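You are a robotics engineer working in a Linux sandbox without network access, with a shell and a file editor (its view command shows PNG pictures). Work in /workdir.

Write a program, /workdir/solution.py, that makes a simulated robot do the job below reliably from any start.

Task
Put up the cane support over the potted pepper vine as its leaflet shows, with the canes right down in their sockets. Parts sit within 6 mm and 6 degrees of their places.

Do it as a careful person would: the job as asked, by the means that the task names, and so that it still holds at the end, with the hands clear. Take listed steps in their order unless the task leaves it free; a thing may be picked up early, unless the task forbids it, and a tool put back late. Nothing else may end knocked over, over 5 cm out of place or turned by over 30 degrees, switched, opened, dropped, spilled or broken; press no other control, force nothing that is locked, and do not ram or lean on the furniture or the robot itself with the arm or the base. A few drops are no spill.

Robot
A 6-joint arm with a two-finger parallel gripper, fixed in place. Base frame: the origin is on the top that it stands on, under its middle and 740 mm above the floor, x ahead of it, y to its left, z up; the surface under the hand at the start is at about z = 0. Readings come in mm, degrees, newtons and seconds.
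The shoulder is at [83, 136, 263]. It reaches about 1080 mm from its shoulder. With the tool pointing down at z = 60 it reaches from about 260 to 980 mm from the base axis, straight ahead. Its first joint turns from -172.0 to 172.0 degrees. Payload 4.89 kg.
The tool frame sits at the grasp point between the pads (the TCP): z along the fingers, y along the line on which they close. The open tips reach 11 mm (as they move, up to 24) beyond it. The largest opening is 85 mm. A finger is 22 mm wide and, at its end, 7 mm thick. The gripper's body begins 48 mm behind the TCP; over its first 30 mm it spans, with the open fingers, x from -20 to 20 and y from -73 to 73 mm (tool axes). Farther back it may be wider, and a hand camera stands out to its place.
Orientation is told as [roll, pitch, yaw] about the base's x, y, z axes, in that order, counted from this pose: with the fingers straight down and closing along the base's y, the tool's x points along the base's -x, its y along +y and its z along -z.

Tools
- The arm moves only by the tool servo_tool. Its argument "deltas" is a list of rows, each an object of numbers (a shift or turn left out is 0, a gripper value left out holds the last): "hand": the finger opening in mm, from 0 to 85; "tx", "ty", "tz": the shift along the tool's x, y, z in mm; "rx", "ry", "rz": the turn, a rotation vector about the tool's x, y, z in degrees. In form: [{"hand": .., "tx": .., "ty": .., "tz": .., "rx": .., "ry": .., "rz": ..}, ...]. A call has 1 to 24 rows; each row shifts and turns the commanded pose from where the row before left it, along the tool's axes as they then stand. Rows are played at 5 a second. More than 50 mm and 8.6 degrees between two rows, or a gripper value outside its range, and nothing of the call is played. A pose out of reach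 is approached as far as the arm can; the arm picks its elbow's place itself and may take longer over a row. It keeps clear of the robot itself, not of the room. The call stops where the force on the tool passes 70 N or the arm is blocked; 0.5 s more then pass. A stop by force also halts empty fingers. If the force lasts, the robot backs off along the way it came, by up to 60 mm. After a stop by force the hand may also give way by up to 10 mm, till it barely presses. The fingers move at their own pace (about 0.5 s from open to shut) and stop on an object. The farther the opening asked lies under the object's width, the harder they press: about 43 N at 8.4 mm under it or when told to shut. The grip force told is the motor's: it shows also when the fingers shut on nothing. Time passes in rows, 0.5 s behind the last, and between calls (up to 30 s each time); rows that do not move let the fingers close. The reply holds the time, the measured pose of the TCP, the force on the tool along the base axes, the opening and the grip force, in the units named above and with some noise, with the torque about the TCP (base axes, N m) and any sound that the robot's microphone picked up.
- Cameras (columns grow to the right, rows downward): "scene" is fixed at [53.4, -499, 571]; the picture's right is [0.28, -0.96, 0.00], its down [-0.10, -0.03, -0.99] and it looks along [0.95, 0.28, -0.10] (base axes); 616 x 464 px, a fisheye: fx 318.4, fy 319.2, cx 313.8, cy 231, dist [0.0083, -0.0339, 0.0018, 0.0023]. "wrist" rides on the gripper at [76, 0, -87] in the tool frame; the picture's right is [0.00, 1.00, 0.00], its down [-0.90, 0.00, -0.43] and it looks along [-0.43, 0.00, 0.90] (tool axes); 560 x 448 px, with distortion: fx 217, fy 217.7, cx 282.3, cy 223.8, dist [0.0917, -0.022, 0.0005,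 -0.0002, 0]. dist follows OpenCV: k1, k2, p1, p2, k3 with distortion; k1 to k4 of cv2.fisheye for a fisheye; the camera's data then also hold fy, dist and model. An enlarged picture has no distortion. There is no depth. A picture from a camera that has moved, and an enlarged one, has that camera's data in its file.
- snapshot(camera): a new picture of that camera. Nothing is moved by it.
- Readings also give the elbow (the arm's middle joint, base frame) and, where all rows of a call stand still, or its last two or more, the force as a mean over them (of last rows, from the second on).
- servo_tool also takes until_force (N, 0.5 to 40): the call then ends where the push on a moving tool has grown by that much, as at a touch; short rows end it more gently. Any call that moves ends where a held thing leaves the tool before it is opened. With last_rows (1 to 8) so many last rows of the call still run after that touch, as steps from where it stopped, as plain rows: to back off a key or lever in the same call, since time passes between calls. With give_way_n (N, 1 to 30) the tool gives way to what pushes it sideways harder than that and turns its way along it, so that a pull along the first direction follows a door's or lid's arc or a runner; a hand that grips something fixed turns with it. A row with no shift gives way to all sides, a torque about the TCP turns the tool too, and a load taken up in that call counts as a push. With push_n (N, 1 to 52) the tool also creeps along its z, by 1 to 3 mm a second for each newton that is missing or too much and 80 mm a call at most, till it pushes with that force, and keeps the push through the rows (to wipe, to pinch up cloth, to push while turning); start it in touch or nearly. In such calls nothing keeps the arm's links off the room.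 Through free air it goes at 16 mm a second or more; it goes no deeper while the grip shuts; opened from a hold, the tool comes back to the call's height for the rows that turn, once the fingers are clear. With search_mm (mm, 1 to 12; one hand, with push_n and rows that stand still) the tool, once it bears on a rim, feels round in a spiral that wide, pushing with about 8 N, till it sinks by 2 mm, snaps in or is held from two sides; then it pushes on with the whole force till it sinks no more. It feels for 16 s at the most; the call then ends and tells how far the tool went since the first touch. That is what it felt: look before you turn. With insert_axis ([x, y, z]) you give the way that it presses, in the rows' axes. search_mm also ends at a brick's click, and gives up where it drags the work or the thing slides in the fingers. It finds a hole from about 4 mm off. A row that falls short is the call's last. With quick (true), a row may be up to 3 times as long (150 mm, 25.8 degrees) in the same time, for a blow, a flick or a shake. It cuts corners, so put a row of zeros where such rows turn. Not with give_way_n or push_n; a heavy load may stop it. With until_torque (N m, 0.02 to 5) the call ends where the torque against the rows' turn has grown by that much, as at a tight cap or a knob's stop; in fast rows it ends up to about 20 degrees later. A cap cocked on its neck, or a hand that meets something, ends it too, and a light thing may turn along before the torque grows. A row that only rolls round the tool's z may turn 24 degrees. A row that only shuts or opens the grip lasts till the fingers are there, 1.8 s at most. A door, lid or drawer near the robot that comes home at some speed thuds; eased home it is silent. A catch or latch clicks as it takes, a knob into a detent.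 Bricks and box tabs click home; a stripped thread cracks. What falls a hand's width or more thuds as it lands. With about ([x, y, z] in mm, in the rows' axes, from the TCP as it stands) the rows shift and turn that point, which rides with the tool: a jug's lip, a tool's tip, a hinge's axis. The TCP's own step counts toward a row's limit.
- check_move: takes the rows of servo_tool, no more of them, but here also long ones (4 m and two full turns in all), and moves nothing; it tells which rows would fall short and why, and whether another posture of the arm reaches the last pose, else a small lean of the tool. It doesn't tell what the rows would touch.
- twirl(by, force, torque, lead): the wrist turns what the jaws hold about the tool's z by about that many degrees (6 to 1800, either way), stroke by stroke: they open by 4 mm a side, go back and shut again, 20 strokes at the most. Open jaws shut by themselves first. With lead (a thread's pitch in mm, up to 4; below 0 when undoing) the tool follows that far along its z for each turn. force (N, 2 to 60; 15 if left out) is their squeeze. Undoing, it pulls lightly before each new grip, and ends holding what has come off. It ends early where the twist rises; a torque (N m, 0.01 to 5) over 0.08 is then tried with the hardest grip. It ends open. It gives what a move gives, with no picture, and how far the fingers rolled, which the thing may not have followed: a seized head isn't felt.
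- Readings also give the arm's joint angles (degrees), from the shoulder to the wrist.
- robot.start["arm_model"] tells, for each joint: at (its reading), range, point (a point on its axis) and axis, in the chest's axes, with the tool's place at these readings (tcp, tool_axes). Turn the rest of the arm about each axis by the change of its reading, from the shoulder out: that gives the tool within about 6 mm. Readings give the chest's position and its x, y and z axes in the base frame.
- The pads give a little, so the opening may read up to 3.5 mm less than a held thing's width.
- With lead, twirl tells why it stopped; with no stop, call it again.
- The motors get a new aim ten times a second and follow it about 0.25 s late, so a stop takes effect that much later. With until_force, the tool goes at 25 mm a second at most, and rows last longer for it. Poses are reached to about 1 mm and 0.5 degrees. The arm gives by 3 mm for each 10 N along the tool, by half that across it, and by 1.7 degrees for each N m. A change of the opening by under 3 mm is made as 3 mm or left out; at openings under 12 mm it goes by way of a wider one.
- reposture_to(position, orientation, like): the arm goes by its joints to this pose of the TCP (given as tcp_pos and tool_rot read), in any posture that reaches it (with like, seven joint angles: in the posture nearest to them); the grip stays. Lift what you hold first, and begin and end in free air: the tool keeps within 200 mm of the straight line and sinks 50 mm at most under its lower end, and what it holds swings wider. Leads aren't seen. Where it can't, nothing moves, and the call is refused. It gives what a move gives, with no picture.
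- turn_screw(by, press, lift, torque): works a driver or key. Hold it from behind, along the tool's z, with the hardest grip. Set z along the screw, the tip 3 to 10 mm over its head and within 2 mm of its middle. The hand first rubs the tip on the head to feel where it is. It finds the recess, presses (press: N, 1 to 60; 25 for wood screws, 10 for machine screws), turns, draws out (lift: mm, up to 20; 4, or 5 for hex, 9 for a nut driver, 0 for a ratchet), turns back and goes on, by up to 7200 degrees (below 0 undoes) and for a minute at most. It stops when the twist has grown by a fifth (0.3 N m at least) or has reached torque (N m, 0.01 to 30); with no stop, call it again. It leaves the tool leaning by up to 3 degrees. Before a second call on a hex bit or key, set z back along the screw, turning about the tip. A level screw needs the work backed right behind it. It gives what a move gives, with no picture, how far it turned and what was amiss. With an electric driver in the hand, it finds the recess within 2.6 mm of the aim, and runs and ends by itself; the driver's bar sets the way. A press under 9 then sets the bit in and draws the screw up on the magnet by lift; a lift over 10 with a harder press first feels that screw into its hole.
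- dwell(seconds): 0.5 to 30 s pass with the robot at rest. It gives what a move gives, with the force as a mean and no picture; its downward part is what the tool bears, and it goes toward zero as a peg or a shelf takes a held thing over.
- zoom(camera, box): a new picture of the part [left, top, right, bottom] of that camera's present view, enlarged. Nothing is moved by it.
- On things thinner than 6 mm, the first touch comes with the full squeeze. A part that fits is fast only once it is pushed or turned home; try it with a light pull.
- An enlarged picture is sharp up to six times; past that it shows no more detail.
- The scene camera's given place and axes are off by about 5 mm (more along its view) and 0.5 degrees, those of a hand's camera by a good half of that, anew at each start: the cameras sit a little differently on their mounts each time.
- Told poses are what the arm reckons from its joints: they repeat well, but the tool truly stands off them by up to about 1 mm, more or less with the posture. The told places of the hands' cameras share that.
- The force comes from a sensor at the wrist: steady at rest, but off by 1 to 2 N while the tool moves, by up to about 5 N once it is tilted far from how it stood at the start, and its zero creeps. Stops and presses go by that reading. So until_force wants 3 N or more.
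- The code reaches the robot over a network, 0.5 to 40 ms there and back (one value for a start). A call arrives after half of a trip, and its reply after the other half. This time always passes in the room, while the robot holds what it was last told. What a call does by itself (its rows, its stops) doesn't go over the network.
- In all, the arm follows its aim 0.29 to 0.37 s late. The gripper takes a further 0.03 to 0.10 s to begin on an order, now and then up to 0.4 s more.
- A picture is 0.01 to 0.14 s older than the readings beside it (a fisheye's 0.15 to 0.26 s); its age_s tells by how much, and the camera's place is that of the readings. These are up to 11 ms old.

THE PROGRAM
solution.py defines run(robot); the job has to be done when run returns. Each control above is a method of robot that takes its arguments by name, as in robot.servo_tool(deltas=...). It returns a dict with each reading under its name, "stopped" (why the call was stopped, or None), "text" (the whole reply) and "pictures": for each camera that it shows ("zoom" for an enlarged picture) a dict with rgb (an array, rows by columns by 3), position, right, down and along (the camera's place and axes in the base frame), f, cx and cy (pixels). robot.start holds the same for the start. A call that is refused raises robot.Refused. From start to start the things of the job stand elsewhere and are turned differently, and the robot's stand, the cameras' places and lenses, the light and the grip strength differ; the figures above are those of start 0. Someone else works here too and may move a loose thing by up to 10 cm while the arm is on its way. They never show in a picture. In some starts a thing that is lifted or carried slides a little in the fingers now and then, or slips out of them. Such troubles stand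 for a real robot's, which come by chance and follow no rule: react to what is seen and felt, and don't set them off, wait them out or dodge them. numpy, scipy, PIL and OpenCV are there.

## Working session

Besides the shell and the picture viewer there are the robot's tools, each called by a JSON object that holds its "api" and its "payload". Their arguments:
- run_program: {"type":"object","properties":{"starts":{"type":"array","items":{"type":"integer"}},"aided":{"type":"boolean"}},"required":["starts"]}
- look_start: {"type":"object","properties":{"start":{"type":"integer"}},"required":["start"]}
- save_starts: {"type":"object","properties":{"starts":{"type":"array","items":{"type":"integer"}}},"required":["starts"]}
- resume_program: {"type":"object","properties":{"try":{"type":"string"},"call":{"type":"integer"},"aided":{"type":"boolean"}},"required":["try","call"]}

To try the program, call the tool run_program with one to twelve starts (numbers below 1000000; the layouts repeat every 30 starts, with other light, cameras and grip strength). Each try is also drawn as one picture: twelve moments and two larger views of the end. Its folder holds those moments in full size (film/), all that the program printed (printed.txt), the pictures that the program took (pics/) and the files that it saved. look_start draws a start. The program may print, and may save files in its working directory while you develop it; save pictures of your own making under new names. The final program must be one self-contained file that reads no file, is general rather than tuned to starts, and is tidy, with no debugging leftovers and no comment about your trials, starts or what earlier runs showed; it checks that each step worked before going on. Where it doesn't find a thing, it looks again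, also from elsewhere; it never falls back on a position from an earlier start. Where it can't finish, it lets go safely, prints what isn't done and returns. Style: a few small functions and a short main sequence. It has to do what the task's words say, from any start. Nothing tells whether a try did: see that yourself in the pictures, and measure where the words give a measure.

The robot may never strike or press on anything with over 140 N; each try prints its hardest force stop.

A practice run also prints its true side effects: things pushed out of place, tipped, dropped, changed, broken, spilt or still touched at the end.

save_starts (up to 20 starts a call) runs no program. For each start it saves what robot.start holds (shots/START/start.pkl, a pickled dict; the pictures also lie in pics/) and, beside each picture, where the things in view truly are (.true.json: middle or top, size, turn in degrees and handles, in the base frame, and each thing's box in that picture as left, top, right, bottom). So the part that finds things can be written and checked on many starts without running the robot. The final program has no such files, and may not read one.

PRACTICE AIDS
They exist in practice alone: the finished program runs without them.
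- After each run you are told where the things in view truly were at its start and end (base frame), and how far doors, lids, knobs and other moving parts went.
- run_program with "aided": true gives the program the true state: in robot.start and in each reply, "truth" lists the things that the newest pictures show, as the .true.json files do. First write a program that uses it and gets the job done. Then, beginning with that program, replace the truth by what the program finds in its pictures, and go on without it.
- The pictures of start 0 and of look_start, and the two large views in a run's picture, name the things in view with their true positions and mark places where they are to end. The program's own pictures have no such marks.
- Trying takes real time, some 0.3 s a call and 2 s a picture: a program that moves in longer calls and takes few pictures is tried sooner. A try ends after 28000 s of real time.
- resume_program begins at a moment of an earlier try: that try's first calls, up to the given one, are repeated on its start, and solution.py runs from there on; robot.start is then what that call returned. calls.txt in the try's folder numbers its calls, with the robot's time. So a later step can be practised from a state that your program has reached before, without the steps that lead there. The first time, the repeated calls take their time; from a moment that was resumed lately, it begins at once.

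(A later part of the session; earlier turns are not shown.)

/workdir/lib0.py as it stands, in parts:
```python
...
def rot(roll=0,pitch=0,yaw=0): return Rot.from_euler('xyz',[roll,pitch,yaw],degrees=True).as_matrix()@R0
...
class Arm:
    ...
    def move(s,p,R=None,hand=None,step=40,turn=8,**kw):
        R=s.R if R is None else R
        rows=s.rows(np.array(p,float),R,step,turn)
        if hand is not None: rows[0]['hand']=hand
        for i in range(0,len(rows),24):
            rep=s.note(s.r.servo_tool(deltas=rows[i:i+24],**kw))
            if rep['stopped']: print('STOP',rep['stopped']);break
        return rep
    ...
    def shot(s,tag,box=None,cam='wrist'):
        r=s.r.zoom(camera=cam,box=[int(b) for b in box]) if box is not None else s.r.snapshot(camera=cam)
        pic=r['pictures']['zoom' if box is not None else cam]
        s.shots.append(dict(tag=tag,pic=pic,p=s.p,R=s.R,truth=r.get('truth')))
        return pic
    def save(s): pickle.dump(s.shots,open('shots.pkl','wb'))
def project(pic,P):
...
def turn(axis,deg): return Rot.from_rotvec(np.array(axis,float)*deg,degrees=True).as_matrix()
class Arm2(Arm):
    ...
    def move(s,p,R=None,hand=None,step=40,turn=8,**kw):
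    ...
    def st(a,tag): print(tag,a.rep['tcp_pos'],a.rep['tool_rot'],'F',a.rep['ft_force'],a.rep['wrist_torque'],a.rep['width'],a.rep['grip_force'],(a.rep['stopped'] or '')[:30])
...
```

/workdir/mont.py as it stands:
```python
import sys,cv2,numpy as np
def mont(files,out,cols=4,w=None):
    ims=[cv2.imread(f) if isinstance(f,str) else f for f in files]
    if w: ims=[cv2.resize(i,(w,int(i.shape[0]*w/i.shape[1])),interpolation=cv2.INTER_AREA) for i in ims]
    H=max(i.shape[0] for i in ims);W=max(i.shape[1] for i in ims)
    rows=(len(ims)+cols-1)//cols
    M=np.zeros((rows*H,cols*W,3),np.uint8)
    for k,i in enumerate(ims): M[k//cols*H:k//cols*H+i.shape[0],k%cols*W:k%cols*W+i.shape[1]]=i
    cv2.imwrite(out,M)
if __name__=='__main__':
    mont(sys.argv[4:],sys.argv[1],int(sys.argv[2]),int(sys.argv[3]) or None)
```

```bash
cd /workdir; cat fitlib.py; cat meas2.py; cat tr.py; cat sh.py; ls runs; python3 tr.py | head -70
```

```text
from lib0 import *
from scipy.optimize import least_squares
from scipy.ndimage import map_coordinates, gaussian_filter, gaussian_filter1d
def mounted(pic,m):
    A=np.stack([pic['right'],pic['down'],pic['along']],1)
    u,_,vt=np.linalg.svd(A);A=u@vt
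    B=A@Rot.from_rotvec(m[3:],degrees=True).as_matrix()
    return dict(pic,position=pic['position']+A@m[:3],right=B[:,0],down=B[:,1],along=B[:,2])
def circle(c,r,n=(0,0,1),N=48):
    n=np.array(n,float);e=np.cross([0,1,0],n);e/=np.linalg.norm(e);g=np.cross(n,e)
    t=np.arange(N)*2*np.pi/N
    return np.array(c)+r*(np.cos(t)[:,None]*e+np.sin(t)[:,None]*g)
def find(F,uv,w,sign):
    t=np.roll(uv,-1,0)-np.roll(uv,1,0);n=np.stack([t[:,1],-t[:,0]],1);n/=np.linalg.norm(n,axis=1)[:,None]
    if ((uv-uv.mean(0))*n).sum()<0:n=-n
    s=np.arange(-w-1,w+1.01,.25)
    P=uv[:,None]+s[None,:,None]*n[:,None]
    v=map_coordinates(F,[P[...,1],P[...,0]],order=1,cval=np.nan)
    g=sign*gaussian_filter1d(v,3,axis=1,order=1,mode='nearest')*4
    g=np.nan_to_num(g[:,4:-4]);k=g.argmax(1);st=g.max(1)
    ok=(k>0)&(k<g.shape[1]-1)
    return uv+s[4:-4][k][:,None]*n,n,st*ok
from fitlib import *
import sys
from mont import mont
S=pickle.load(open(sys.argv[1],'rb'))
S=[s for s in S if s['tag'].startswith('pot') and not s['tag'].endswith('full')]
T=thing(S[0]['truth'],'pot')[0]
names='mx my mz rx ry rz px py yaw Ro zr Ri rs zs tilt so si'.split()
x=np.array([0,0,0,0,0,0,T['centre'][0],T['centre'][1],T['yaw'],92,78,83,52,82,12,10,7.],float)
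def curves(x):
    mx,my,mz,rx,ry,rz,px,py,yaw,Ro,zr,Ri,rs,zs,tilt,so,si=x
    C=[(circle([px,py,zr],Ro,N=90),'red',-1,'out'),(circle([px,py,zr],Ri,N=90),'R',1,'in')]
    for k in range(3):
        a=np.radians(yaw+90+120*k);e=np.array([np.cos(a),np.sin(a),0]);t=np.radians(tilt)
        n=-e*np.sin(t)+np.array([0,0,np.cos(t)]);c=np.array([px,py,zs])+rs*e
        C+=[(circle(c,so,n,36),'ol',-1,'s'),(circle(c,si,n,36),'ol',1,'s')]
    return C
for s in S:
    I=gaussian_filter(s['pic']['rgb'].astype(float),(1,1,0))
    s['F']={'red':(I[...,0]-I[...,1])/(I.sum(2)+30)*300,'R':I[...,0],'ol':np.minimum(I[...,0],I[...,1])}
    s['leaf']=gaussian_filter((I[...,1]>1.15*I[...,0]+3)*1.,2)
for w in (8,6,4,3,2,2):
    obs=[]
    for i,s in enumerate(S):
        pic=mounted(s['pic'],x[:6])
        for j,(P,f,sg,kind) in enumerate(curves(x)):
            q,n,st=find(s['F'][f],project(pic,P),w if kind!='s' else min(w,4),sg)
            ok=(st>1.5)&(map_coordinates(s['leaf'],[q[:,1],q[:,0]],order=1)<.05)
            if kind=='out':
                e=P-P.mean(0); ok&=((pic['position']-P)*e).sum(1)<0
            obs.append((i,j,q,n,ok))
    def res(x):
        C=curves(x);pics=[mounted(s['pic'],x[:6]) for s in S]
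        return np.concatenate([((project(pics[i],C[j][0])-q)*n).sum(1)[ok] for i,j,q,n,ok in obs]+[x[:3]/30,x[3:6]/3])
    r=least_squares(res,x,loss='cauchy',f_scale=max(.5,w/4));x=r.x
    print(w,np.median(abs(r.fun)).round(2),dict(zip(names,x.round(2).tolist())))
ims=[]
for s in S:
    im=cv2.resize(s['pic']['rgb'][...,::-1].copy(),None,fx=2,fy=2,interpolation=cv2.INTER_CUBIC)
    for P,*_ in curves(x):
        for u,v in project(mounted(s['pic'],x[:6]),P): cv2.circle(im,(int(round(2*u+.5)),int(round(2*v+.5))),1,(255,255,0),-1)
    ims.append(im)
mont([ims[i] for i in (0,4,7,8)],'pics/m1.png',2,900)
import json,pickle,glob,os
for s in sorted(int(x) for x in os.listdir('shots')):
    d=pickle.load(open(f'shots/{s}/start.pkl','rb'))
    T={}
    for c in('scene','wrist'):
        for t in json.load(open(f'shots/{s}/pics/000_{c}.true.json'))['things']:
            T[(t['name'],tuple(t['centre']))]=t
    print(s,'tcp',d['tcp_pos'],d['tool_rot'],'chest',d['chest position'],'J',d['joint angles'],'cam',d['pictures']['scene']['position'])
    print('    ',' | '.join(f"{t['name'].split()[0][:3]+t['name'].split()[-1]} {[int(x) for x in t['centre']]} {[int(x) for x in t['size']]} {int(t['yaw'])}" for t in T.values()))
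import sys,pickle,re,cv2
from mont import mont
import glob
run=glob.glob(f'runs/{sys.argv[1]}*')[0]
S=pickle.load(open(run+'/shots.pkl','rb'))
ims=[]
for s in S:
    if re.search(sys.argv[2],s['tag']):
        im=s['pic']['rgb'][...,::-1].copy();cv2.putText(im,s['tag'],(5,20),0,.7,(0,255,255),2);ims.append(im)
mont(ims,'pics/m1.png',int(sys.argv[3]),int(sys.argv[4]) if len(sys.argv)>4 else None)
002_start1
004_start11
005_start27
006_start27
007_start0
008_start27
009_start27
010_start27
011_start27
012_start27
013_start27
014_start27
015_start27
016_start27
0 tcp [490.6, 64.2, 326.3] [0.0, 0.0, 0.0] chest [-0.2, 0.1, 263.0] J [-9.5, -8.2, 0.0, 115.3, 107.1, 90.0, -9.4] cam [  53.4 -499.   571. ]
     peppot [468, -354, 84] [184, 181, 167] -180 | bamcane [741, -224, 120] [9, 9, 230] -171 | bamcane [751, -288, 120] [9, 9, 230] -171 | bamcane [762, -352, 120] [9, 9, 230] -171 | larhoop [288, -385, 16] [102, 102, 7] -151 | smahoop [643, -416, 16] [76, 76, 7] 174 | clacap [572, -207, 17] [59, 58, 33] -38
1 tcp [449.0, -178.4, 331.3] [0.0, 0.0, -0.1] chest [-0.0, 0.1, 263.0] J [-42.8, -9.5, 0.0, 115.6, 106.2, 90.0, -42.8] cam [ 398.2 -499.   728.5]
     peppot [329, -287, 84] [184, 181, 167] -179 | bamcane [609, -123, 120] [9, 9, 230] 178 | bamcane [606, -188, 120] [9, 9, 230] 178 | bamcane [604, -253, 120] [9, 9, 230] 178 | larhoop [148, -274, 16] [102, 102, 7] -151 | smahoop [354, -478, 16] [76, 76, 7] 151 | clacap [378, -74, 17] [59, 58, 33] -138 | canholder [607, -188, 23] [60, 190, 45] 178
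2 tcp [432.8, -105.3, 281.8] [0.0, 0.0, 0.0] chest [-0.1, 0.0, 263.0] J [-36.0, -13.3, 0.0, 126.2, 113.0, 90.0, -36.0] cam [ 219.9 -499.9  727.8]
     peppot [419, -311, 84] [184, 181, 167] 174 | bamcane [631, -119, 120] [9, 9, 230] -132 | bamcane [679, -163, 120] [9, 9, 230] -132 | bamcane [727, -207, 120] [9, 9, 230] -132 | larhoop [215, -312, 16] [102, 102, 7] 165 | smahoop [496, -478, 16] [76, 76, 7] -155 | clacap [514, -129, 17] [59, 58, 33] 73 | canholder [679, -163, 23] [60, 190, 45] -132 | larrest [215, -312, 6] [53, 116, 12] 165
3 tcp [472.3, -392.7, 352.7] [0.0, 0.0, 0.0] chest [0.1, -0.0, 263.0] J [-57.2, 9.7, 0.0, 93.2, 102.8, 90.0, -57.2] cam [402.6 648.5 729.5]
     peppot [417, -353, 84] [184, 181, 167] -178 | bamcane [716, -322, 120] [9, 9, 230] -174 | bamcane [723, -387, 120] [9, 9, 230] -174 | bamcane [730, -452, 120] [9, 9, 230] -174 | larhoop [220, -395, 16] [102, 102, 7] -176 | smahoop [574, -462, 16] [76, 76, 7] 168 | clacap [611, -262, 17] [59, 58, 33] 6 | smarest [574, -462, 6] [41, 90, 12] 168 | canholder [724, -387, 23] [60, 190, 45] -174 | larrest [220, -395, 6] [53, 116, 12] -176
4 tcp [326.5, -366.9, 311.9] [0.0, 0.0, 0.0] chest [-0.1, -0.2, 263.0] J [-71.2, -4.8, 0.0, 114.6, 109.7, 90.0, -71.2] cam [222.9 499.2 729.5]
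     peppot [464, -341, 84] [184, 181, 167] -178 | bamcane [759, -245, 120] [9, 9, 230] 173 | bamcane [751, -310, 120] [9, 9, 230] 173 | bamcane [743, -374, 120] [9, 9, 230] 173 | larhoop [282, -319, 16] [102, 102, 7] -177 | smahoop [579, -515, 16] [76, 76, 7] -157 | clacap [570, -118, 17] [59, 58, 33] 168 | larrest [282, -319, 6] [53, 116, 12] -177 | pepleaflet [230, -572, 133] [420, 193, 265] -180 | smarest [579, -515, 6] [41, 90, 12] -157
5 tcp [384.2, -228.4, 326.8] [0.0, 0.0, 0.1] chest [-0.2, 0.0, 263.0] J [-54.9, -14.2, 0.0, 119.9, 105.7, 90.0, -55.0] cam [  51.8 -501.3  728.7]
     peppot [461, -251, 84] [184, 181, 167] 177 | bamcane [728, -228, 120] [9, 9, 230] -155 | bamcane [755, -287, 120] [9, 9, 230] -155 | bamcane [783, -346, 120] [9, 9, 230] -155 | larhoop [264, -286, 16] [102, 102, 7] 178 | smahoop [615, -377, 16] [76, 76, 7] -179 | clacap [626, -175, 17] [59, 58, 33] -150 | larrest [264, -286, 6] [53, 116, 12] 178 | pepleaflet [219, -526, 133] [420, 193, 265] 177 | smarest [615, -377, 6] [41, 90, 12] -179
6 tcp [472.5, -167.2, 383.5] [0.0, 0.1, -0.1] chest [0.0, 0.0, 263.2] J [-39.6, -8.5, 0.0, 107.0, 98.4, 90.0, -39.5] cam [ 401.6 -496.9  570.7]
     peppot [507, -165, 84] [184, 181, 167] -49 | bamcane [246, 21, 120] [9, 9, 230] -63 | bamcane [304, 50, 120] [9, 9, 230] -63 | bamcane [362, 79, 120] [9, 9, 230] -63 | larhoop [628, -357, 16] [102, 102, 7] -77 | smahoop [598, 20, 16] [76, 76, 7] -76 | clacap [300, -241, 17] [59, 58, 33] 162 | smarest [598, 20, 6] [41, 90, 12] -76
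7 tcp [485.2, 292.0, 348.5] [0.1, -0.1, -0.3] chest [0.0, 0.0, 263.0] J [19.4, 2.5, 0.0, 101.9, 104.4, 90.0, 19.8] cam [ 399.  -648.2  728.5]
     peppot [591, -101, 84] [184, 181, 167] -49 | bamcane [322, -35, 120] [9, 9, 230] -30 | bamcane [354, 21, 120] [9, 9, 230] -30 | bamcane [387, 77, 120] [9, 9, 230] -30 | larhoop [688, -298, 16] [102, 102, 7] -43 | smahoop [544, 80, 16] [76, 76, 7] -63 | clacap [432, -185, 17] [59, 58, 33] -55 | smarest [544, 80, 6] [41, 90, 12] -63 | canholder [354, 21, 23] [60, 190, 45] -30
8 tcp [460.0, -411.3, 338.0] [-0.1, 0.0, 0.0] chest [0.1, 0.0, 262.9] J [-59.3, 10.7, 0.0, 94.2, 105.0, 90.0, -59.3] cam [  51.7 -497.6  569.4]
     peppot [371, -359, 84] [184, 181, 167] -174 | bamcane [670, -383, 120] [9, 9, 230] 173 | bamcane [662, -448, 120] [9, 9, 230] 173 | bamcane [654, -512, 120] [9, 9, 230] 173 | larhoop [154, -296, 16] [102, 102, 7] 173 | smahoop [550, -486, 16] [76, 76, 7] -165 | clacap [392, -198, 17] [59, 58, 33] 29 | smarest [550, -486, 6] [41, 90, 12] -165 | canholder [663, -448, 23] [60, 190, 45] 173
9 tcp [107.6, -454.3, 378.9] [-0.1, 0.0, 0.0] chest [0.0, 0.1, 262.9] J [-101.1, -6.8, 0.0, 106.2, 99.5, 90.0, -101.1] cam [ 221.7 -651.   728.5]
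     peppot [310, -483, 84] [184, 181, 167] -100 | bamcane [363, -193, 120] [9, 9, 230] -86 | bamcane [427, -188, 120] [9, 9, 230] -86 | bamcane [492, -184, 120] [9, 9, 230] -86 | larhoop [340, -688, 16] [102, 102, 7] -86 | smahoop [351, -301, 16] [76, 76, 7] -108 | clacap [561, -439, 17] [59, 58, 33] 52
10 tcp [183.3, -424.3, 351.5] [0.1, 0.0, 0.0] chest [-0.1, 0.1, 262.9] J [-91.5, -8.1, 0.0, 111.4, 103.2, 90.0, -91.5] cam [ 400.1 -496.8  729.7]
     peppot [466, -284, 84] [184, 181, 167] 180 | bamcane [759, -203, 120] [9, 9, 230] -171 | bamcane [769, -267, 120] [9, 9, 230] -171 | bamcane [779, -331, 120] [9, 9, 230] -171 | larhoop [285, -222, 16] [102, 102, 7] -146 | smahoop [586, -444, 16] [76, 76, 7] 158 | clacap [542, -118, 17] [59, 58, 33] -86 | pepleaflet [176, -524, 133] [420, 193, 265] -178 | larrest [285, -222, 6] [53, 116, 12] -146
11 tcp [22.2, -601.3, 375.7] [0.0, 0.0, -0.1] chest [-0.2, -0.0, 263.1] J [-106.4, 13.6, 0.0, 85.0, 98.6, 90.0, -106.3] cam [ 222.5 -499.6  728.9]
     peppot [360, -474, 84] [184, 181, 167] -89 | bamcane [159, -263, 120] [9, 9, 230] -99 | bamcane [223, -274, 120] [9, 9, 230] -99 | bamcane [287, -284, 120] [9, 9, 230] -99 | larhoop [268, -698, 16] [102, 102, 7] -123 | smahoop [425, -326, 16] [76, 76, 7] -92 | clacap [190, -567, 17] [59, 58, 33] -84
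12 tcp [204.6, -457.7, 280.3] [0.1, 0.0, 0.1] chest [0.1, 0.0, 263.1] J [-88.7, 0.8, 0.0, 114.2, 114.8, 90.0, -88.8] cam [ 401.4 -500.3  568.1]
     peppot [475, -335, 84] [184, 181, 167] 176 | bamcane [749, -316, 120] [9, 9, 230] -159 | bamcane [772, -376, 120] [9, 9, 230] -159 | bamcane [795, -437, 120] [9, 9, 230] -159 | larhoop [265, -282, 16] [102, 102, 7] -172 | smahoop [622, -513, 16] [76, 76, 7] -174 | clacap [559, -127, 17] [59, 58, 33] -97 | pepleaflet [189, -577, 133] [420, 193, 265] 178 | larrest [265, -282, 6] [53, 116, 12] -172
13 tcp [454.6, -87.1, 377.4] [0.1, 0.0, 0.0] chest [0.1, 0.0, 262.9] J [-31.9, -14.5, 0.0, 112.6, 98.1, 89.9, -31.8] cam [403.1 498.6 570.5]
     peppot [462, -271, 84] [184, 181, 167] -175 | bamcane [746, -320, 120] [9, 9, 230] 173 | bamcane [738, -384, 120] [9, 9, 230] 173 | bamcane [731, -449, 120] [9, 9, 230] 173 | larhoop [248, -248, 16] [102, 102, 7] -172 | smahoop [630, -348, 16] [76, 76, 7] 170 | clacap [551, -511, 17] [59, 58, 33] 177
14 tcp [339.1, -279.7, 329.2] [0.0, -0.1, -0.1] chest [-0.0, 0.1, 262.9] J [-64.9, -14.6, 0.0, 119.8, 105.3, 89.9, -64.9] cam [ 219.1 -499.3  728.1]
     peppot [372, -347, 84] [184, 181, 167] -178 | bamcane [646, -183, 120] [9, 9, 230] -167 | bamcane [661, -246, 120] [9, 9, 230] -167 | bamcane [676, -309, 120] [9, 9, 230] -167 | larhoop [175, -331, 16] [102, 102, 7] 168 | smahoop [529, -430, 16] [76, 76, 7] 174 | clacap [315, -161, 17] [59, 58, 33] 7 | larrest [175, -331, 6] [53, 116, 12] 168 | smarest [529, -430, 6] [41, 90, 12] 174 | canholder [662, -246, 23] [60, 190, 45] -167
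15 tcp [571.6, -136.0, 324.7] [-0.1, -0.1, -0.1] chest [-0.1, 0.0, 262.8] J [-29.5, 5.2, 0.0, 102.6, 107.9, 90.0, -29.4] cam [222.9 499.1 729.4]
     peppot [470, -285, 84] [184, 181, 167] 180 | bamcane [794, -130, 120] [9, 9, 230] 168 | bamcane [781, -194, 120] [9, 9, 230] 168 | bamcane [767, -258, 120] [9, 9, 230] 168 | larhoop [257, -293, 16] [102, 102, 7] 146 | smahoop [656, -329, 16] [76, 76, 7] -148 | clacap [512, -68, 17] [59, 58, 33] 87 | canholder [781, -194, 23] [60, 190, 45] 168 | smarest [656, -329, 6] [41, 90, 12] -148
16 tcp [246.8, -374.2, 339.9] [0.0, 0.0, 0.0] chest [-0.0, -0.0, 263.1] J [-82.2, -11.3, 0.0, 115.8, 104.5, 90.0, -82.2] cam [402.7 498.3 729.8]
     peppot [412, -308, 84] [184, 181, 167] 178 | bamcane [680, -150, 120] [9, 9, 230] -162 | bamcane [700, -211, 120] [9, 9, 230] -162 | bamcane [719, -273, 120] [9, 9, 230] -162 | larhoop [224, -393, 16] [102, 102, 7] 166 | smahoop [603, -420, 16] [76, 76, 7] 169 | clacap [403, -462, 17] [59, 58, 33] 8 | larrest [224, -393, 6] [53, 116, 12] 166 | pepleaflet [112, -586, 133] [420, 193, 265] -179
17 tcp [385.1, -214.4, 333.9] [0.0, -0.1, -0.1] chest [-0.0, 0.0, 263.0] J [-53.6, -15.7, 0.0, 119.9, 104.2, 89.9, -53.5] cam [  52.1 -499.4  568.6]
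     peppot [473, -300, 84] [184, 181, 167] -178 | bamcane [690, -157, 120] [9, 9, 230] -179 | bamcane [691, -222, 120] [9, 9, 230] -179 | bamcane [691, -287, 120] [9, 9, 230] -179 | larhoop [271, -250, 16] [102, 102, 7] 175 | smahoop [568, -456, 16] [76, 76, 7] -173 | clacap [544, -117, 17] [59, 58, 33] 128 | larrest [271, -250, 6] [53, 116, 12] 175 | canholder [691, -222, 23] [60, 190, 45] -179 | pepleaflet [181, -524, 133] [420, 193, 265] 180 | smarest [568, -456, 6] [41, 90, 12] -173
18 tcp [93.1, -550.8, 337.3] [0.0, 0.0, 0.0] chest [0.1, -0.0, 262.9] J [-100.6, 7.8, 0.0, 97.7, 105.5, 90.0, -100.6] cam [ 220.4 -497.8  728.6]
     peppot [420, -360, 84] [184, 181, 167] -177 | bamcane [683, -382, 120] [9, 9, 230] -129 | bamcane [734, -422, 120] [9, 9, 230] -129 | bamcane [785, -463, 120] [9, 9, 230] -129 | larhoop [210, -312, 16] [102, 102, 7] -173 | smahoop [583, -409, 16] [76, 76, 7] -172 | clacap [481, -198, 17] [59, 58, 33] 93 | pepleaflet [90, -573, 133] [420, 193, 265] -179 | larrest [210, -312, 6] [53, 116, 12] -173
19 tcp [225.9, -440.1, 374.2] [0.0, 0.0, 0.0] chest [-0.0, -0.1, 262.9] J [-85.9, -4.7, 0.0, 105.1, 100.4, 90.0, -85.9] cam [ 398.4 -499.   728.4]
     peppot [301, -479, 84] [184, 181, 167] -85 | bamcane [319, -145, 120] [9, 9, 230] -101 | bamcane [383, -157, 120] [9, 9, 230] -101 | bamcane [446, -169, 120] [9, 9, 230] -101 | larhoop [313, -699, 16] [102, 102, 7] -97 | smahoop [478, -393, 16] [76, 76, 7] -119 | clacap [149, -448, 17] [59, 58, 33] 5 | smarest [478, -393, 6] [41, 90, 12] -119
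20 tcp [346.6, -526.0, 327.5] [0.0, 0.0, 0.0] chest [-0.1, -0.1, 262.8] J [-74.4, 14.4, 0.0, 91.1, 105.5, 90.0, -74.3] cam [ 399.8 -497.2  729.2]
     peppot [372, -321, 84] [184, 181, 167] -172 | bamcane [698, -220, 120] [9, 9, 230] -179 | bamcane [699, -285, 120] [9, 9, 230] -179 | bamcane [701, -350, 120] [9, 9, 230] -179 | larhoop [167, -369, 16] [102, 102, 7] 175 | smahoop [585, -344, 16] [76, 76, 7] 178 | clacap [521, -147, 17] [59, 58, 33] 32 | pepleaflet [88, -569, 133] [420, 193, 265] -180 | larrest [167, -369, 6] [53, 116, 12] 175 | smarest [585, -344, 6] [41, 90, 12] 178
21 tcp [23.6, -516.5, 386.6] [0.0, 0.0, 0.0] chest [0.0, 0.0, 263.0] J [-109.0, 1.7, 0.0, 97.0, 98.7, 90.0, -109.0] cam [ 398.8 -648.1  728.7]
     peppot [324, -482, 84] [184, 181, 167] -93 | bamcane [322, -162, 120] [9, 9, 230] -91 | bamcane [387, -163, 120] [9, 9, 230] -91 | bamcane [452, -165, 120] [9, 9, 230] -91 | larhoop [306, -667, 16] [102, 102, 7] -93 | smahoop [543, -443, 16] [76, 76, 7] -113 | clacap [156, -362, 17] [59, 58, 33] 162
22 tcp [464.3, -214.5, 351.7] [0.1, 0.0, -0.2] chest [0.0, 0.1, 262.8] J [-45.0, -5.9, 0.0, 109.4, 103.5, 89.9, -44.8] cam [222.9 499.  729.8]
     peppot [368, -337, 84] [184, 181, 167] -175 | bamcane [583, -144, 120] [9, 9, 230] -128 | bamcane [635, -184, 120] [9, 9, 230] -128 | bamcane [686, -224, 120] [9, 9, 230] -128 | larhoop [184, -396, 16] [102, 102, 7] 175 | smahoop [577, -413, 16] [76, 76, 7] -157 | clacap [688, -338, 17] [59, 58, 33] 104 | canholder [635, -184, 23] [60, 190, 45] -128 | smarest [577, -413, 6] [41, 90, 12] -157
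23 tcp [365.5, -500.1, 378.4] [0.0, 0.0, 0.0] chest [-0.1, 0.1, 263.0] J [-71.8, 11.3, 0.0, 87.4, 98.7, 90.0, -71.8] cam [402.1 498.1 569.1]
     peppot [373, -192, 84] [184, 181, 167] -177 | bamcane [664, -205, 120] [9, 9, 230] -145 | bamcane [702, -258, 120] [9, 9, 230] -145 | bamcane [739, -311, 120] [9, 9, 230] -145 | larhoop [200, -252, 16] [102, 102, 7] -178 | smahoop [540, -380, 16] [76, 76, 7] 178 | clacap [542, -62, 17] [59, 58, 33] 97 | pepleaflet [126, -475, 133] [420, 193, 265] 179 | smarest [540, -380, 6] [41, 90, 12] 178
24 tcp [514.7, -374.9, 354.5] [0.0, 0.0, 0.0] chest [-0.1, -0.0, 262.9] J [-52.6, 12.3, 0.0, 89.7, 101.9, 90.0, -52.7] cam [ 401.  -647.2  569.5]
     peppot [337, -482, 84] [184, 181, 167] -100 | bamcane [289, -224, 120] [9, 9, 230] -90 | bamcane [354, -224, 120] [9, 9, 230] -90 | bamcane [419, -224, 120] [9, 9, 230] -90 | larhoop [354, -690, 16] [102, 102, 7] -117 | smahoop [387, -310, 16] [76, 76, 7] -90 | clacap [504, -423, 17] [59, 58, 33] 16 | smarest [387, -310, 6] [41, 90, 12] -90 | canholder [354, -223, 23] [60, 190, 45] -90
25 tcp [302.5, -561.0, 350.4] [0.0, 0.0, 0.0] chest [-0.1, -0.3, 262.9] J [-79.3, 15.4, 0.0, 86.4, 101.8, 90.0, -79.3] cam [ 401.6 -501.7  728.8]
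     peppot [416, -361, 84] [184, 181, 167] 180 | bamcane [690, -315, 120] [9, 9, 230] 173 | bamcane [682, -379, 120] [9, 9, 230] 173 | bamcane [674, -444, 120] [9, 9, 230] 173 | larhoop [228, -289, 16] [102, 102, 7] -156 | smahoop [575, -477, 16] [76, 76, 7] -178 | clacap [470, -524, 17] [59, 58, 33] -142 | pepleaflet [163, -585, 133] [420, 193, 265] -179 | larrest [228, -289, 6] [53, 116, 12] -156 | smarest [575, -477, 6] [41, 90, 12] -178
26 tcp [620.0, 21.5, 311.2] [0.0, -0.1, -0.1] chest [-0.1, 0.2, 263.0] J [-11.6, 9.9, 0.0, 99.2, 109.2, 90.0, -11.5] cam [  52.9 -498.   571.1]
     peppot [416, -361, 84] [184, 181, 167] 178 | bamcane [677, -318, 120] [9, 9, 230] -150 | bamcane [710, -374, 120] [9, 9, 230] -150 | bamcane [742, -430, 120] [9, 9, 230] -150 | larhoop [235, -269, 16] [102, 102, 7] 164 | smahoop [460, -545, 16] [76, 76, 7] 156 | clacap [610, -212, 17] [59, 58, 33] 159
27 tcp [417.8, -230.7, 299.9] [-0.1, 0.0, 0.0] chest [-0.0, -0.1, 262.9] J [-51.1, -8.3, 0.0, 119.5, 111.3, 90.0, -51.1] cam [222.7 648.  572.4]
     peppot [475, -241, 84] [184, 181, 167] 176 | bamcane [755, -171, 120] [9, 9, 230] -174 | bamcane [762, -235, 120] [9, 9, 230] -174 | bamcane [768, -300, 120] [9, 9, 230] -174 | larhoop [276, -270, 16] [102, 102, 7] -173 | smahoop [639, -304, 16] [76, 76, 7] -167 | clacap [630, -83, 17] [59, 58, 33] -21 | larrest [276, -270, 6] [53, 116, 12] -173 | smarest [639, -304, 6] [41, 90, 12] -167 | pepleaflet [200, -487, 133] [420, 193, 265] 180 | canholder [762, -235, 23] [60, 190, 45] -174
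28 tcp [576.2, -33.5, 322.8] [0.0, 0.0, 0.0] chest [-0.1, 0.2, 262.8] J [-18.7, 3.7, 0.0, 104.5, 108.2, 90.0, -18.7] cam [  53.3 -498.7  571. ]
     peppot [420, -352, 84] [184, 181, 167] -169 | bamcane [706, -163, 120] [9, 9, 230] 166 | bamcane [690, -226, 120] [9, 9, 230] 166 | bamcane [674, -289, 120] [9, 9, 230] 166 | larhoop [228, -281, 16] [102, 102, 7] -173 | smahoop [601, -431, 16] [76, 76, 7] -180 | clacap [698, -455, 17] [59, 58, 33] 40 | canholder [690, -226, 23] [60, 190, 45] 166
29 tcp [547.0, -305.4, 311.6] [0.0, 0.0, 0.0] chest [-0.0, -0.0, 263.0] J [-45.6, 11.9, 0.0, 96.7, 108.6, 90.0, -45.6] cam [222.8 649.5 729.2]
     peppot [469, -266, 84] [184, 181, 167] 175 | bamcane [762, -188, 120] [9, 9, 230] -150 | bamcane [795, -244, 120] [9, 9, 230] -150 | bamcane [827, -300, 120] [9, 9, 230] -150 | larhoop [266, -316, 16] [102, 102, 7] -149 | smahoop [554, -440, 16] [76, 76, 7] 178 | clacap [585, -55, 17] [59, 58, 33] 48 | smarest [554, -440, 6] [41, 90, 12] 178 | canholder [795, -244, 23] [60, 190, 45] -150 | larrest [266, -316, 6] [53, 116, 12] -149 | pepleaflet [228, -530, 133] [420, 193, 265] -177
30 tcp [438.7, -321.2, 364.5] [0.0, -0.1, -0.1] chest [-0.1, 0.2, 262.8] J [-56.0, -0.8, 0.0, 102.7, 102.0, 89.9, -55.9] cam [  52.4 -502.   569.7]
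     peppot [468, -354, 84] [184, 181, 167] -180 | bamcane [741, -224, 120] [9, 9, 230] -171 | bamcane [751, -288, 120] [9, 9, 230] -171 | bamcane [762, -352, 120] [9, 9, 230] -171 | larhoop [288, -385, 16] [102, 102, 7] -151 | smahoop [643, -416, 16] [76, 76, 7] 174 | clacap [572, -207, 17] [59, 58, 33] -38 | larrest [288, -385, 6] [53, 116, 12] -151 | smarest [643, -416, 6] [41, 90, 12] 174 | pepleaflet [214, -583, 133] [420, 193, 265] 180
31 tcp [567.1, -234.6, 371.7] [0.1, 0.0, -0.1] chest [-0.1, -0.1, 263.0] J [-38.7, 7.7, 0.0, 92.7, 100.3, 89.9, -38.6] cam [ 221.4 -499.   728.3]
     peppot [329, -287, 84] [184, 181, 167] -179 | bamcane [609, -123, 120] [9, 9, 230] 178 | bamcane [606, -188, 120] [9, 9, 230] 178 | bamcane [604, -253, 120] [9, 9, 230] 178 | larhoop [148, -274, 16] [102, 102, 7] -151 | smahoop [354, -478, 16] [76, 76, 7] 151 | clacap [378, -74, 17] [59, 58, 33] -138 | canholder [607, -188, 23] [60, 190, 45] 178
32 tcp [397.7, -242.2, 329.7] [0.0, 0.0, 0.1] chest [0.0, -0.1, 262.9] J [-54.5, -11.3, 0.0, 117.3, 106.0, 90.0, -54.5] cam [398.  497.9 729.3]
     peppot [419, -311, 84] [184, 181, 167] 174 | bamcane [631, -119, 120] [9, 9, 230] -132 | bamcane [679, -163, 120] [9, 9, 230] -132 | bamcane [727, -207, 120] [9, 9, 230] -132 | larhoop [215, -312, 16] [102, 102, 7] 165 | smahoop [496, -478, 16] [76, 76, 7] -155 | clacap [514, -129, 17] [59, 58, 33] 73 | larrest [215, -312, 6] [53, 116, 12] 165 | smarest [496, -478, 6] [41, 90, 12] -155 | canholder [679, -163, 23] [60, 190, 45] -132 | pepleaflet [153, -528, 133] [420, 193, 265] 179
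36 tcp [479.9, -59.7, 295.8] [0.0, 0.0, 0.1] chest [-0.1, -0.1, 262.9] J [-26.5, -8.4, 0.0, 120.2, 111.8, 90.0, -26.6] cam [ 402.6 -498.2  569.9]
     peppot [507, -165, 84] [184, 181, 167] -49 | bamcane [246, 21, 120] [9, 9, 230] -63 | bamcane [304, 50, 120] [9, 9, 230] -63 | bamcane [362, 79, 120] [9, 9, 230] -63 | larhoop [628, -357, 16] [102, 102, 7] -77 | smahoop [598, 20, 16] [76, 76, 7] -76 | clacap [300, -241, 17] [59, 58, 33] 162 | smarest [598, 20, 6] [41, 90, 12] -76 | canholder [304, 50, 23] [60, 190, 45] -63 | larrest [628, -357, 6] [53, 116, 12] -77
37 tcp [595.6, 175.2, 336.2] [0.0, 0.0, 0.0] chest [0.0, -0.0, 262.9] J [4.4, 9.4, 0.0, 96.0, 105.4, 90.0, 4.3] cam [218.7 496.3 569.5]
     peppot [591, -101, 84] [184, 181, 167] -49 | bamcane [322, -35, 120] [9, 9, 230] -30 | bamcane [354, 21, 120] [9, 9, 230] -30 | bamcane [387, 77, 120] [9, 9, 230] -30 | larhoop [688, -298, 16] [102, 102, 7] -43 | smahoop [544, 81, 16] [76, 76, 7] -63 | clacap [432, -185, 17] [59, 58, 33] -55 | smarest [544, 81, 6] [41, 90, 12] -63 | canholder [354, 21, 23] [60, 190, 45] -30
```

View /workdir/start0/pics/000_scene.png

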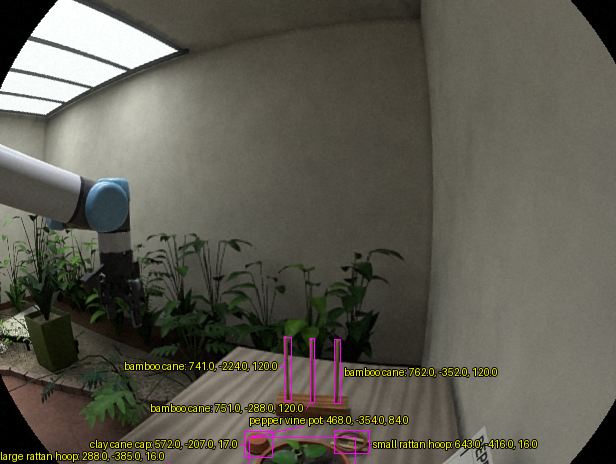

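```bash
cd /workdir; ls runs/015*/ runs/015*/film; cat runs/015*/printed.txt | cut -c1-220; cat solution.py | tail -50; python3 - <<'E'
import pickle
d=pickle.load(open('shots/0/start.pkl','rb'))
print(d.keys()); print(d['arm_model'])
E
```

```text
runs/015_start27/:
calls.txt
film
film.png
pics
printed.txt
shots.pkl
solution.py

runs/015_start27/film:
00_100s.png
01_106s.png
02_112s.png
03_119s.png
04_126s.png
05_133s.png
06_133s.png
07_141s.png
08_148s.png
09_160s.png
10_169s.png
11_174s.png
high [638.6, -301.0, 349.7] [0.2, 30.1, 103.1] F [-0.9, 0.9, 0.9] [-0.05, -0.1, 0.03] 85.1 0.1 
look [641.2, -299.8, 160.9] [-0.1, 30.3, 102.8] F [-0.5, 0.8, 0.6] [-0.03, -0.03, 0.0] 85.1 0.1 
near [643.0, -297.1, 161.2] [-0.3, 30.5, 102.7] F [-0.5, 0.7, 0.7] [-0.02, -0.02, 0.01] 85.1 0.0 
at [645.5, -298.5, 164.1] [-1.1, 31.1, 102.3] F [-0.4, 0.9, 0.5] [-0.06, -0.03, 0.0] 85.1 0.1 stopped in row 6: the arm was 
[('small r', [639.0, -304.0, 16.0], 0, -167.0, [12.0, 19.0]), ('small h', [639.0, -304.0, 6.0], 0, -167.0, [0.0, 12.0])]
shut [645.6, -298.6, 164.2] [-1.1, 31.1, 102.3] F [-0.6, 1.1, 1.1] [-0.04, -0.04, 0.01] 70.3 0.0 
[('small r', [639.0, -304.0, 16.0], 0, -167.0, [12.0, 19.0]), ('small h', [639.0, -304.0, 6.0], 0, -167.0, [0.0, 12.0])]
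shut [645.6, -298.6, 164.2] [-1.1, 31.1, 102.3] F [-0.7, 0.7, 0.7] [-0.02, -0.06, 0.03] 0.0 33.0 
[('small r', [639.0, -304.0, 16.0], 0, -167.0, [12.0, 19.0]), ('small h', [639.0, -304.0, 6.0], 0, -167.0, [0.0, 12.0])]
up [648.1, -300.3, 167.5] [-1.9, 31.7, 101.8] F [-0.2, 1.0, 0.3] [-0.08, -0.01, -0.03] 0.0 32.7 
[('small r', [639.0, -304.0, 16.0], 0, -167.0, [12.0, 19.0]), ('small h', [639.0, -304.0, 6.0], 0, -167.0, [0.0, 12.0])]
up [643.5, -296.9, 302.0] [-1.9, 31.7, 101.8] F [-0.8, 0.9, 0.8] [-0.03, -0.06, 0.01] 0.0 33.0 
[('small r', [639.0, -304.0, 16.0], 0, -167.0, [12.0, 19.0]), ('small h', [639.0, -304.0, 6.0], 0, -167.0, [0.0, 12.0])]
over [482.7, -233.9, 289.9] [-2.3, 31.2, 84.2] F [0.5, 0.8, 1.1] [0.0, 0.06, -0.04] 0.0 33.4 
[('small r', [639.0, -304.0, 16.0], 0, -167.0, [12.0, 19.0]), ('small h', [639.0, -304.0, 6.0], 0, -167.0, [0.0, 12.0])]
low [483.9, -235.6, 280.8] [-4.2, 33.1, 82.6] F [-0.4, 2.6, 6.0] [0.02, 0.0, 0.0] 0.0 33.0 
[('small r', [639.0, -304.0, 16.0], 0, -167.0, [12.0, 19.0]), ('small h', [639.0, -304.0, 6.0], 0, -167.0, [0.0, 12.0])]
rel [483.8, -235.8, 280.6] [-4.0, 33.0, 82.7] F [-0.9, 1.5, 1.9] [-0.07, -0.08, 0.05] 0.0 33.1 stopped in row 3: the force on
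[('small r', [639.0, -304.0, 16.0], 0, -167.0, [12.0, 19.0])]
open [483.9, -235.7, 280.3] [-3.9, 33.0, 82.8] F [-0.5, 0.5, 1.3] [0.06, -0.04, 0.03] 85.1 0.1 
[('small r', [639.0, -304.0, 16.0], 0, -167.0, [12.0, 19.0])]
[('bamboo ', [472.0, -278.0, 142.0], 13, -88.0, [29.0, 256.0]), ('bamboo ', [509.0, -225.0, 142.0], 13, 38.0, [29.0, 256.0]), ('bamboo ', [444.0, -220.0, 142.0], 12, 153.0, [29.0, 256.0]), ('large r', [475.0, -241.0, 132
at [653.2, -98.4, 25.1] [-3.1, -2.9, -0.5] F [-0.6, 0.1, 0.5] [-0.02, -0.09, 0.02] 85.1 0.0 
shut [654.7, -98.7, 33.3] [-3.6, -3.3, -0.5] F [0.6, 1.3, 20.4] [0.04, 0.17, -0.04] 0.0 30.7 
[('clay ca', [616.0, -97.0, 16.0], 0, -60.0, [0.0, 33.0])]
[('clay ca', [614.0, -97.0, 17.0], 0, -59.0, [0.0, 33.0])]
[('clay ca', [614.0, -97.0, 17.0], 0, -59.0, [0.0, 33.0])]
rel [484.5, -240.6, 279.1] [-3.4, -3.2, -0.4] F [-0.3, -0.1, 1.6] [0.03, -0.06, 0.0] 0.0 28.9 stopped in row 8: the force on
[('clay ca', [614.0, -97.0, 17.0], 0, -59.0, [0.0, 33.0])]
[('bamboo ', [472.0, -278.0, 142.0], 13, -87.0, [29.0, 256.0]), ('bamboo ', [509.0, -225.0, 142.0], 13, 35.0, [29.0, 256.0]), ('bamboo ', [444.0, -220.0, 142.0], 13, 152.0, [29.0, 256.0]), ('large r', [475.0, -241.0, 132
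        for i in range(0,len(rows),24):
            rep=s.note(s.r.servo_tool(deltas=rows[i:i+24],**kw))
            if rep['stopped']: print('STOP',rep['stopped']);break
        return rep
    def hand(s,w): return s.note(s.r.servo_tool(deltas=[{'hand':w}]))
    def shot(s,tag,box=None,cam='wrist'):
        r=s.r.zoom(camera=cam,box=[int(b) for b in box]) if box is not None else s.r.snapshot(camera=cam)
        pic=r['pictures']['zoom' if box is not None else cam]
        s.shots.append(dict(tag=tag,pic=pic,p=s.p,R=s.R,truth=r.get('truth')))
        return pic
    def save(s): pickle.dump(s.shots,open('shots.pkl','wb'))
def project(pic,P):
    d=np.asarray(P,float)-pic['position']
    x,y,z=d@pic['right'],d@pic['down'],d@pic['along']
    x,y=x/z,y/z
    if pic.get('model')=='radial':
        k=pic['dist'];r2=x*x+y*y;g=1+k[0]*r2+k[1]*r2*r2+k[4]*r2**3
        x,y=x*g+2*k[2]*x*y+k[3]*(r2+2*x*x),y*g+k[2]*(r2+2*y*y)+2*k[3]*x*y
    elif pic.get('model')=='fisheye':
        k=pic['dist'];r=np.hypot(x,y);t=np.arctan(r);g=t*(1+k[0]*t**2+k[1]*t**4+k[2]*t**6+k[3]*t**8)/r
        x,y=x*g,y*g
    return np.stack([pic['f']*x+pic['cx'],pic.get('fy',pic['f'])*y+pic['cy']],-1)
def thing(truth,name): return [t for t in truth if name in t['name']]
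def turn(axis,deg): return Rot.from_rotvec(np.array(axis,float)*deg,degrees=True).as_matrix()
class Arm2(Arm):
    def __init__(s,robot):
        super().__init__(robot); s.cp,s.cR=s.p.copy(),s.R.copy()
    def move(s,p,R=None,hand=None,step=40,turn=8,**kw):
        R=s.cR if R is None else R; p=np.array(p,float)
        rows=s.rows(p,R,step,turn,s.cp,s.cR)
        if hand is not None: rows[0]['hand']=hand
        for i in range(0,len(rows),24):
            rep=s.note(s.r.servo_tool(deltas=rows[i:i+24],**kw))
            if rep['stopped']:
                d=(p-s.cp)/np.linalg.norm(p-s.cp);s.cp=s.cp+d*((s.p-s.cp)@d);return rep
        s.cp,s.cR=p,R
        return rep
    def settle(s): return s.note(s.r.dwell(seconds=0.5))
    def st(a,tag): print(tag,a.rep['tcp_pos'],a.rep['tool_rot'],'F',a.rep['ft_force'],a.rep['wrist_torque'],a.rep['width'],a.rep['grip_force'],(a.rep['stopped'] or '')[:30])
    def truth(s,*names):
        T=s.r.snapshot(camera='wrist')['truth']
        return [(x['name'][:7],x['centre'],x['tilt'],x['yaw'],x['foot_top_z']) for x in T if any(n in x['name'] for n in names)]
def run(robot):
    a=Arm2(robot)
    print(robot.start['text'])
    sc=a.shot('s',None,'scene');u,v=project(sc,[480,-240,250])
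    a.shot('z',[u-90,v-90,u+90,v+90],'scene')
    r=a.move(a.cp+[0,0,-20],step=4);print(r['text'])
    a.shot('z2',[u-90,v-90,u+90,v+90],'scene')
    a.save()
dict_keys(['stopped', 'text', 't', 'tcp_pos', 'tool_rot', 'ft_force', 'wrist_torque', 'width', 'grip_force', 'joint angles', 'elbow', 'chest position', 'chest axes', 'pictures', 'arm_model'])
{'at': [-9.45, -8.19, 0.0, 115.3, 107.13, 89.99, -9.45], 'range': [[-170.0, 170.0], [-95.0, 112.0], [0.0, 0.0], [2.0, 164.0], [-66.0, 273.0], [-170.0, 170.0], [-175.0, 175.0]], 'point': [[60.0, 0.0, 0.0], [82.7, 136.1, 0.0], [82.7, 136.1, 0.0], [1.4, 16.9, 420.7], [371.0, -44.7, 305.4], [391.8, 80.6, 305.4], [490.5, 64.2, 205.5]], 'axis': [[0.0, 0.0, 1.0], [0.1642, 0.9864, 0.0], [0.0, 0.0, 0.0], [0.1642, 0.9864, 0.0], [-0.1642, -0.9864, 0.0], [-0.9864, 0.1642, -0.0005], [0.0005, 0.0, -1.0]], 'slides': [False, False, False, False, False, False, False], 'tcp': [490.6, 64.2, 63.4], 'tool_axes': [[-1.0, 0.0001, -0.0005], [0.0001, 1.0, 0.0], [0.0005, 0.0, -1.0]]}
```

```bash
cd /workdir; tail -45 runs/015*/solution.py | cut -c1-200; sed -n 90,102p runs/015*/calls.txt | cut -c1-260
```

```text
        rows=s.rows(p,R,step,turn,s.cp,s.cR)
        if hand is not None: rows[0]['hand']=hand
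        for i in range(0,len(rows),24):
            rep=s.note(s.r.servo_tool(deltas=rows[i:i+24],**kw))
            if rep['stopped']:
                d=(p-s.cp)/np.linalg.norm(p-s.cp);s.cp=s.cp+d*((s.p-s.cp)@d);return rep
        s.cp,s.cR=p,R
        return rep
    def settle(s): return s.note(s.r.dwell(seconds=0.5))
    def st(a,tag): print(tag,a.rep['tcp_pos'],a.rep['tool_rot'],'F',a.rep['ft_force'],a.rep['wrist_torque'],a.rep['width'],a.rep['grip_force'],(a.rep['stopped'] or '')[:30])
    def truth(s,*names):
        T=s.r.snapshot(camera='wrist')['truth']
        return [(x['name'][:7],x['centre'],x['tilt'],x['yaw'],x['foot_top_z']) for x in T if any(n in x['name'] for n in names)]
def run(robot):
    a=Arm2(robot)
    pot=np.array([475.3,-241.5,0]);hoop=np.array([639.2,-304.4,15.5])
    def pose(c,phi,b=30):
        R=turn([0,0,1],phi)@turn([0,1,0],b)@rot(0,0,0)
        return c-R[:,2]*8,R
    a.move(a.cp-a.cR[:,2]*40);a.move([a.cp[0],a.cp[1],360])
    a.move([560,-260,380],rot(0,0,30),hand=85)
    p,R=pose(hoop,103)
    a.move([p[0],p[1],350],R);a.st('high')
    a.move(p+[0,0,100],R);a.settle();a.st('look');a.shot('look')
    a.move(p+[0,0,30],R);a.settle();a.st('near');a.shot('near')
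    a.move(p,R,step=5,until_force=5);a.st('at');a.shot('at');print(a.truth('small'))
    a.hand(70);a.st('shut');print(a.truth('small'))
    a.hand(0);a.st('shut');print(a.truth('small'))
    a.move(p+[0,0,30],step=10);a.settle();a.st('up');a.shot('up');print(a.truth('small'))
    a.move(p+[0,0,280]);a.settle();a.st('up');a.shot('up2');print(a.truth('small'))
    p,R=pose(pot+[1,0,290],85.6)
    a.move(p,R);a.settle();a.st('over');a.shot('over');print(a.truth('small'))
    a.move(p-[0,0,80],step=15);a.settle();a.st('low');a.shot('low');print(a.truth('small'))
    a.move(p-[0,0,110],step=2,until_force=3);a.st('rel');print(a.truth('small r'))
    a.hand(85);a.settle();a.st('open');print(a.truth('small r'))
    a.move(a.cp+[0,0,100],step=10);a.settle();print(a.truth('rattan','bamboo'));a.shot('done')
    cap=np.array([630.2,-83.4,0]);R=rot(0,0,0)
    a.move(cap+[0,0,350],R)
    a.move(cap+[0,0,120],R);a.settle();a.shot('caplook')
    a.move(cap+[0,0,24],R,step=5,until_force=5);a.st('at');a.hand(0);a.st('shut');print(a.truth('cap'));a.shot('capshut')
    a.move(cap+[0,0,320]);a.settle();a.shot('capup');print(a.truth('cap'))
    a.move(pot+[1,0,24+270]);a.settle();a.shot('capover');print(a.truth('cap'))
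    a.move(pot+[1,0,24+210],step=3,until_force=5);a.st('rel');print(a.truth('cap'))
    a.hand(80);a.move(a.cp+[0,0,100],step=20);a.settle();print(a.truth('rattan','bamboo','cap'));a.shot('end')
    a.save()
90 111.5 s servo_tool
91 113.0 s servo_tool
92 116.3 s servo_tool
93 119.0 s servo_tool
94 121.8 s servo_tool
95 122.8 s dwell
96 122.8 s snapshot
97 124.6 s servo_tool
98 125.7 s dwell
99 125.7 s snapshot
100 128.1 s servo_tool
101 128.2 s snapshot
102 128.2 s snapshot
```

```bash
cd /workdir; cat lib0.py > solution.py; cat >> solution.py <<'E'
def run(robot):
    a=Arm2(robot)
    hoop=np.array([639.2,-304.4,15.5])
    def pose(c,phi,b=30):
        R=turn([0,0,1],phi)@turn([0,1,0],b)@rot(0,0,0)
        return c-R[:,2]*8,R
    a.move([a.cp[0],a.cp[1],360])
    a.move([560,-260,380],rot(0,0,30),hand=85)
    p,R=pose(hoop,103)
    a.move([p[0],p[1],350],R);a.st('high')
    for z in (200,170,150,130,100):
        r=a.move(p+[0,0,z],R,step=20);print(z,r['text'][:420].replace('\n',' | '))
        sc=a.shot('s%d'%z,None,'scene');u,v=project(sc,[560,-270,250]);v=min(v,464-91)
        a.shot('z%d'%z,[u-90,v-90,u+90,v+90],'scene')
    a.save()
E
```

```text
(no output)
```

{"api": "run_program", "payload": {"starts": [27], "aided": true}}

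```text
start 27: the program ran to its end; ended at 12 s after 18 calls; force stops 0; side effects: none; picture: runs/017_start27/film.png
truly, at the start (base frame, mm): pepper vine pot middle [475.0, -241.0, 84.0], turned 176.0 degrees; bamboo cane middle [755.0, -171.0, 120.0], turned -174.0 degrees; bamboo cane middle [762.0, -235.0, 120.0], turned -174.0 degrees; bamboo cane middle [768.0, -300.0, 120.0], turned -174.0 degrees; large rattan hoop middle [276.0, -270.0, 16.0], turned -173.0 degrees; small rattan hoop middle [639.0, -304.0, 16.0], turned -167.0 degrees; clay cane cap middle [630.0, -83.0, 17.0], turned -21.0 degrees; large hoop rest middle [276.0, -270.0, 6.0], turned -173.0 degrees; small hoop rest middle [639.0, -304.0, 6.0], turned -167.0 degrees; pepper vine support leaflet middle [200.0, -487.0, 133.0], turned 180.0 degrees; cane holder middle [762.0, -235.0, 23.0], turned -174.0 degrees
truly, at the end (base frame, mm): pepper vine pot middle [475.0, -241.0, 84.0], turned 176.0 degrees; bamboo cane middle [755.0, -171.0, 120.0], turned -174.0 degrees; bamboo cane middle [762.0, -235.0, 120.0], turned -174.0 degrees; bamboo cane middle [768.0, -300.0, 120.0], turned -174.0 degrees; large rattan hoop middle [276.0, -270.0, 16.0], turned -173.0 degrees; small rattan hoop middle [639.0, -304.0, 16.0], turned -167.0 degrees; clay cane cap middle [630.0, -83.0, 17.0], turned -21.0 degrees; small hoop rest middle [639.0, -304.0, 6.0], turned -167.0 degrees; cane holder middle [762.0, -235.0, 23.0], turned -174.0 degrees; large hoop rest middle [276.0, -270.0, 6.0], turned -173.0 degrees
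high [637.9, -300.6, 349.9] [-0.1, 30.0, 102.7] F [-0.6, 1.3, 1.0] [-0.1, -0.05, -0.02] 85.1 0.1 
200 t: 7.5 | tcp_pos: [638.3, -300.9, 222.5] | tool_rot: [-0.1, 30.1, 102.6] | ft_force: [-0.5, 1.3, 1.4] | wrist_torque: [-0.06, -0.02, -0.01] | width: 85.1 | grip_force: 0.1 | joint angles: [-31.7, 24.4, 0.0, 106.4, 152.8, 110.9, -138.5] | elbow: [213.0, -86.1, 650.1] | joints allow a turn about the tool's z of: [310.0, -30.0] | chest position: [-0.0, -0.1, 262.9] | chest axes: [[1.0, 0.0, 0.0], [0.0, 1.0, 0.0], [0.0, 0.0, 1.0]]
170 t: 8.7 | tcp_pos: [638.1, -300.7, 192.1] | tool_rot: [-0.1, 30.0, 102.6] | ft_force: [-0.8, 0.7, 1.0] | wrist_torque: [-0.02, -0.07, 0.01] | width: 85.1 | grip_force: 0.2 | joint angles: [-31.7, 27.2, 0.0, 107.6, 157.0, 110.9, -138.5] | elbow: [229.1, -95.9, 641.1] | joints allow a turn about the tool's z of: [310.0, -30.0] | chest position: [-0.0, -0.1, 262.9] | chest axes: [[1.0, 0.0, 0.0], [0.0, 1.0, 0.0], [0.0, 0.0, 1.0]]
150 t: 9.7 | tcp_pos: [638.6, -300.9, 172.3] | tool_rot: [-0.1, 30.1, 102.6] | ft_force: [-0.5, 1.1, 0.9] | wrist_torque: [-0.06, -0.03, -0.01] | width: 85.1 | grip_force: 0.0 | joint angles: [-31.7, 29.3, 0.0, 108.3, 159.7, 110.9, -138.5] | elbow: [241.1, -103.1, 634.0] | joints allow a turn about the tool's z of: [310.0, -30.0] | chest position: [-0.0, -0.1, 262.9] | chest axes: [[1.0, 0.0, 0.0], [0.0, 1.0, 0.0], [0.0, 0.0, 1.0]]
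130 t: 10.7 | tcp_pos: [638.4, -300.8, 151.9] | tool_rot: [-0.1, 30.0, 102.6] | ft_force: [-0.2, 0.6, 0.6] | wrist_torque: [-0.03, 0.0, -0.02] | width: 85.1 | grip_force: 0.1 | joint angles: [-31.7, 31.5, 0.0, 108.8, 162.3, 110.9, -138.5] | elbow: [253.1, -111.1, 624.9] | joints allow a turn about the tool's z of: [310.0, -30.0] | chest position: [-0.0, -0.1, 262.9] | chest axes: [[1.0, 0.0, 0.0], [0.0, 1.0, 0.0], [0.0, 0.0, 1.0]]
100 t: 11.8 | tcp_pos: [638.7, -300.9, 122.4] | tool_rot: [-0.1, 30.0, 102.6] | ft_force: [-0.1, 0.7, 1.4] | wrist_torque: [0.03, 0.03, -0.02] | width: 85.1 | grip_force: 0.0 | joint angles: [-31.7, 34.8, 0.0, 109.2, 166.2, 110.9, -138.5] | elbow: [270.0, -121.0, 611.9] | joints allow a turn about the tool's z of: [310.0, -30.0] | chest position: [-0.0, -0.1, 262.9] | chest axes: [[1.0, 0.0, 0.0], [0.0, 1.0, 0.0], [0.0, 0.0, 1.0]]
```

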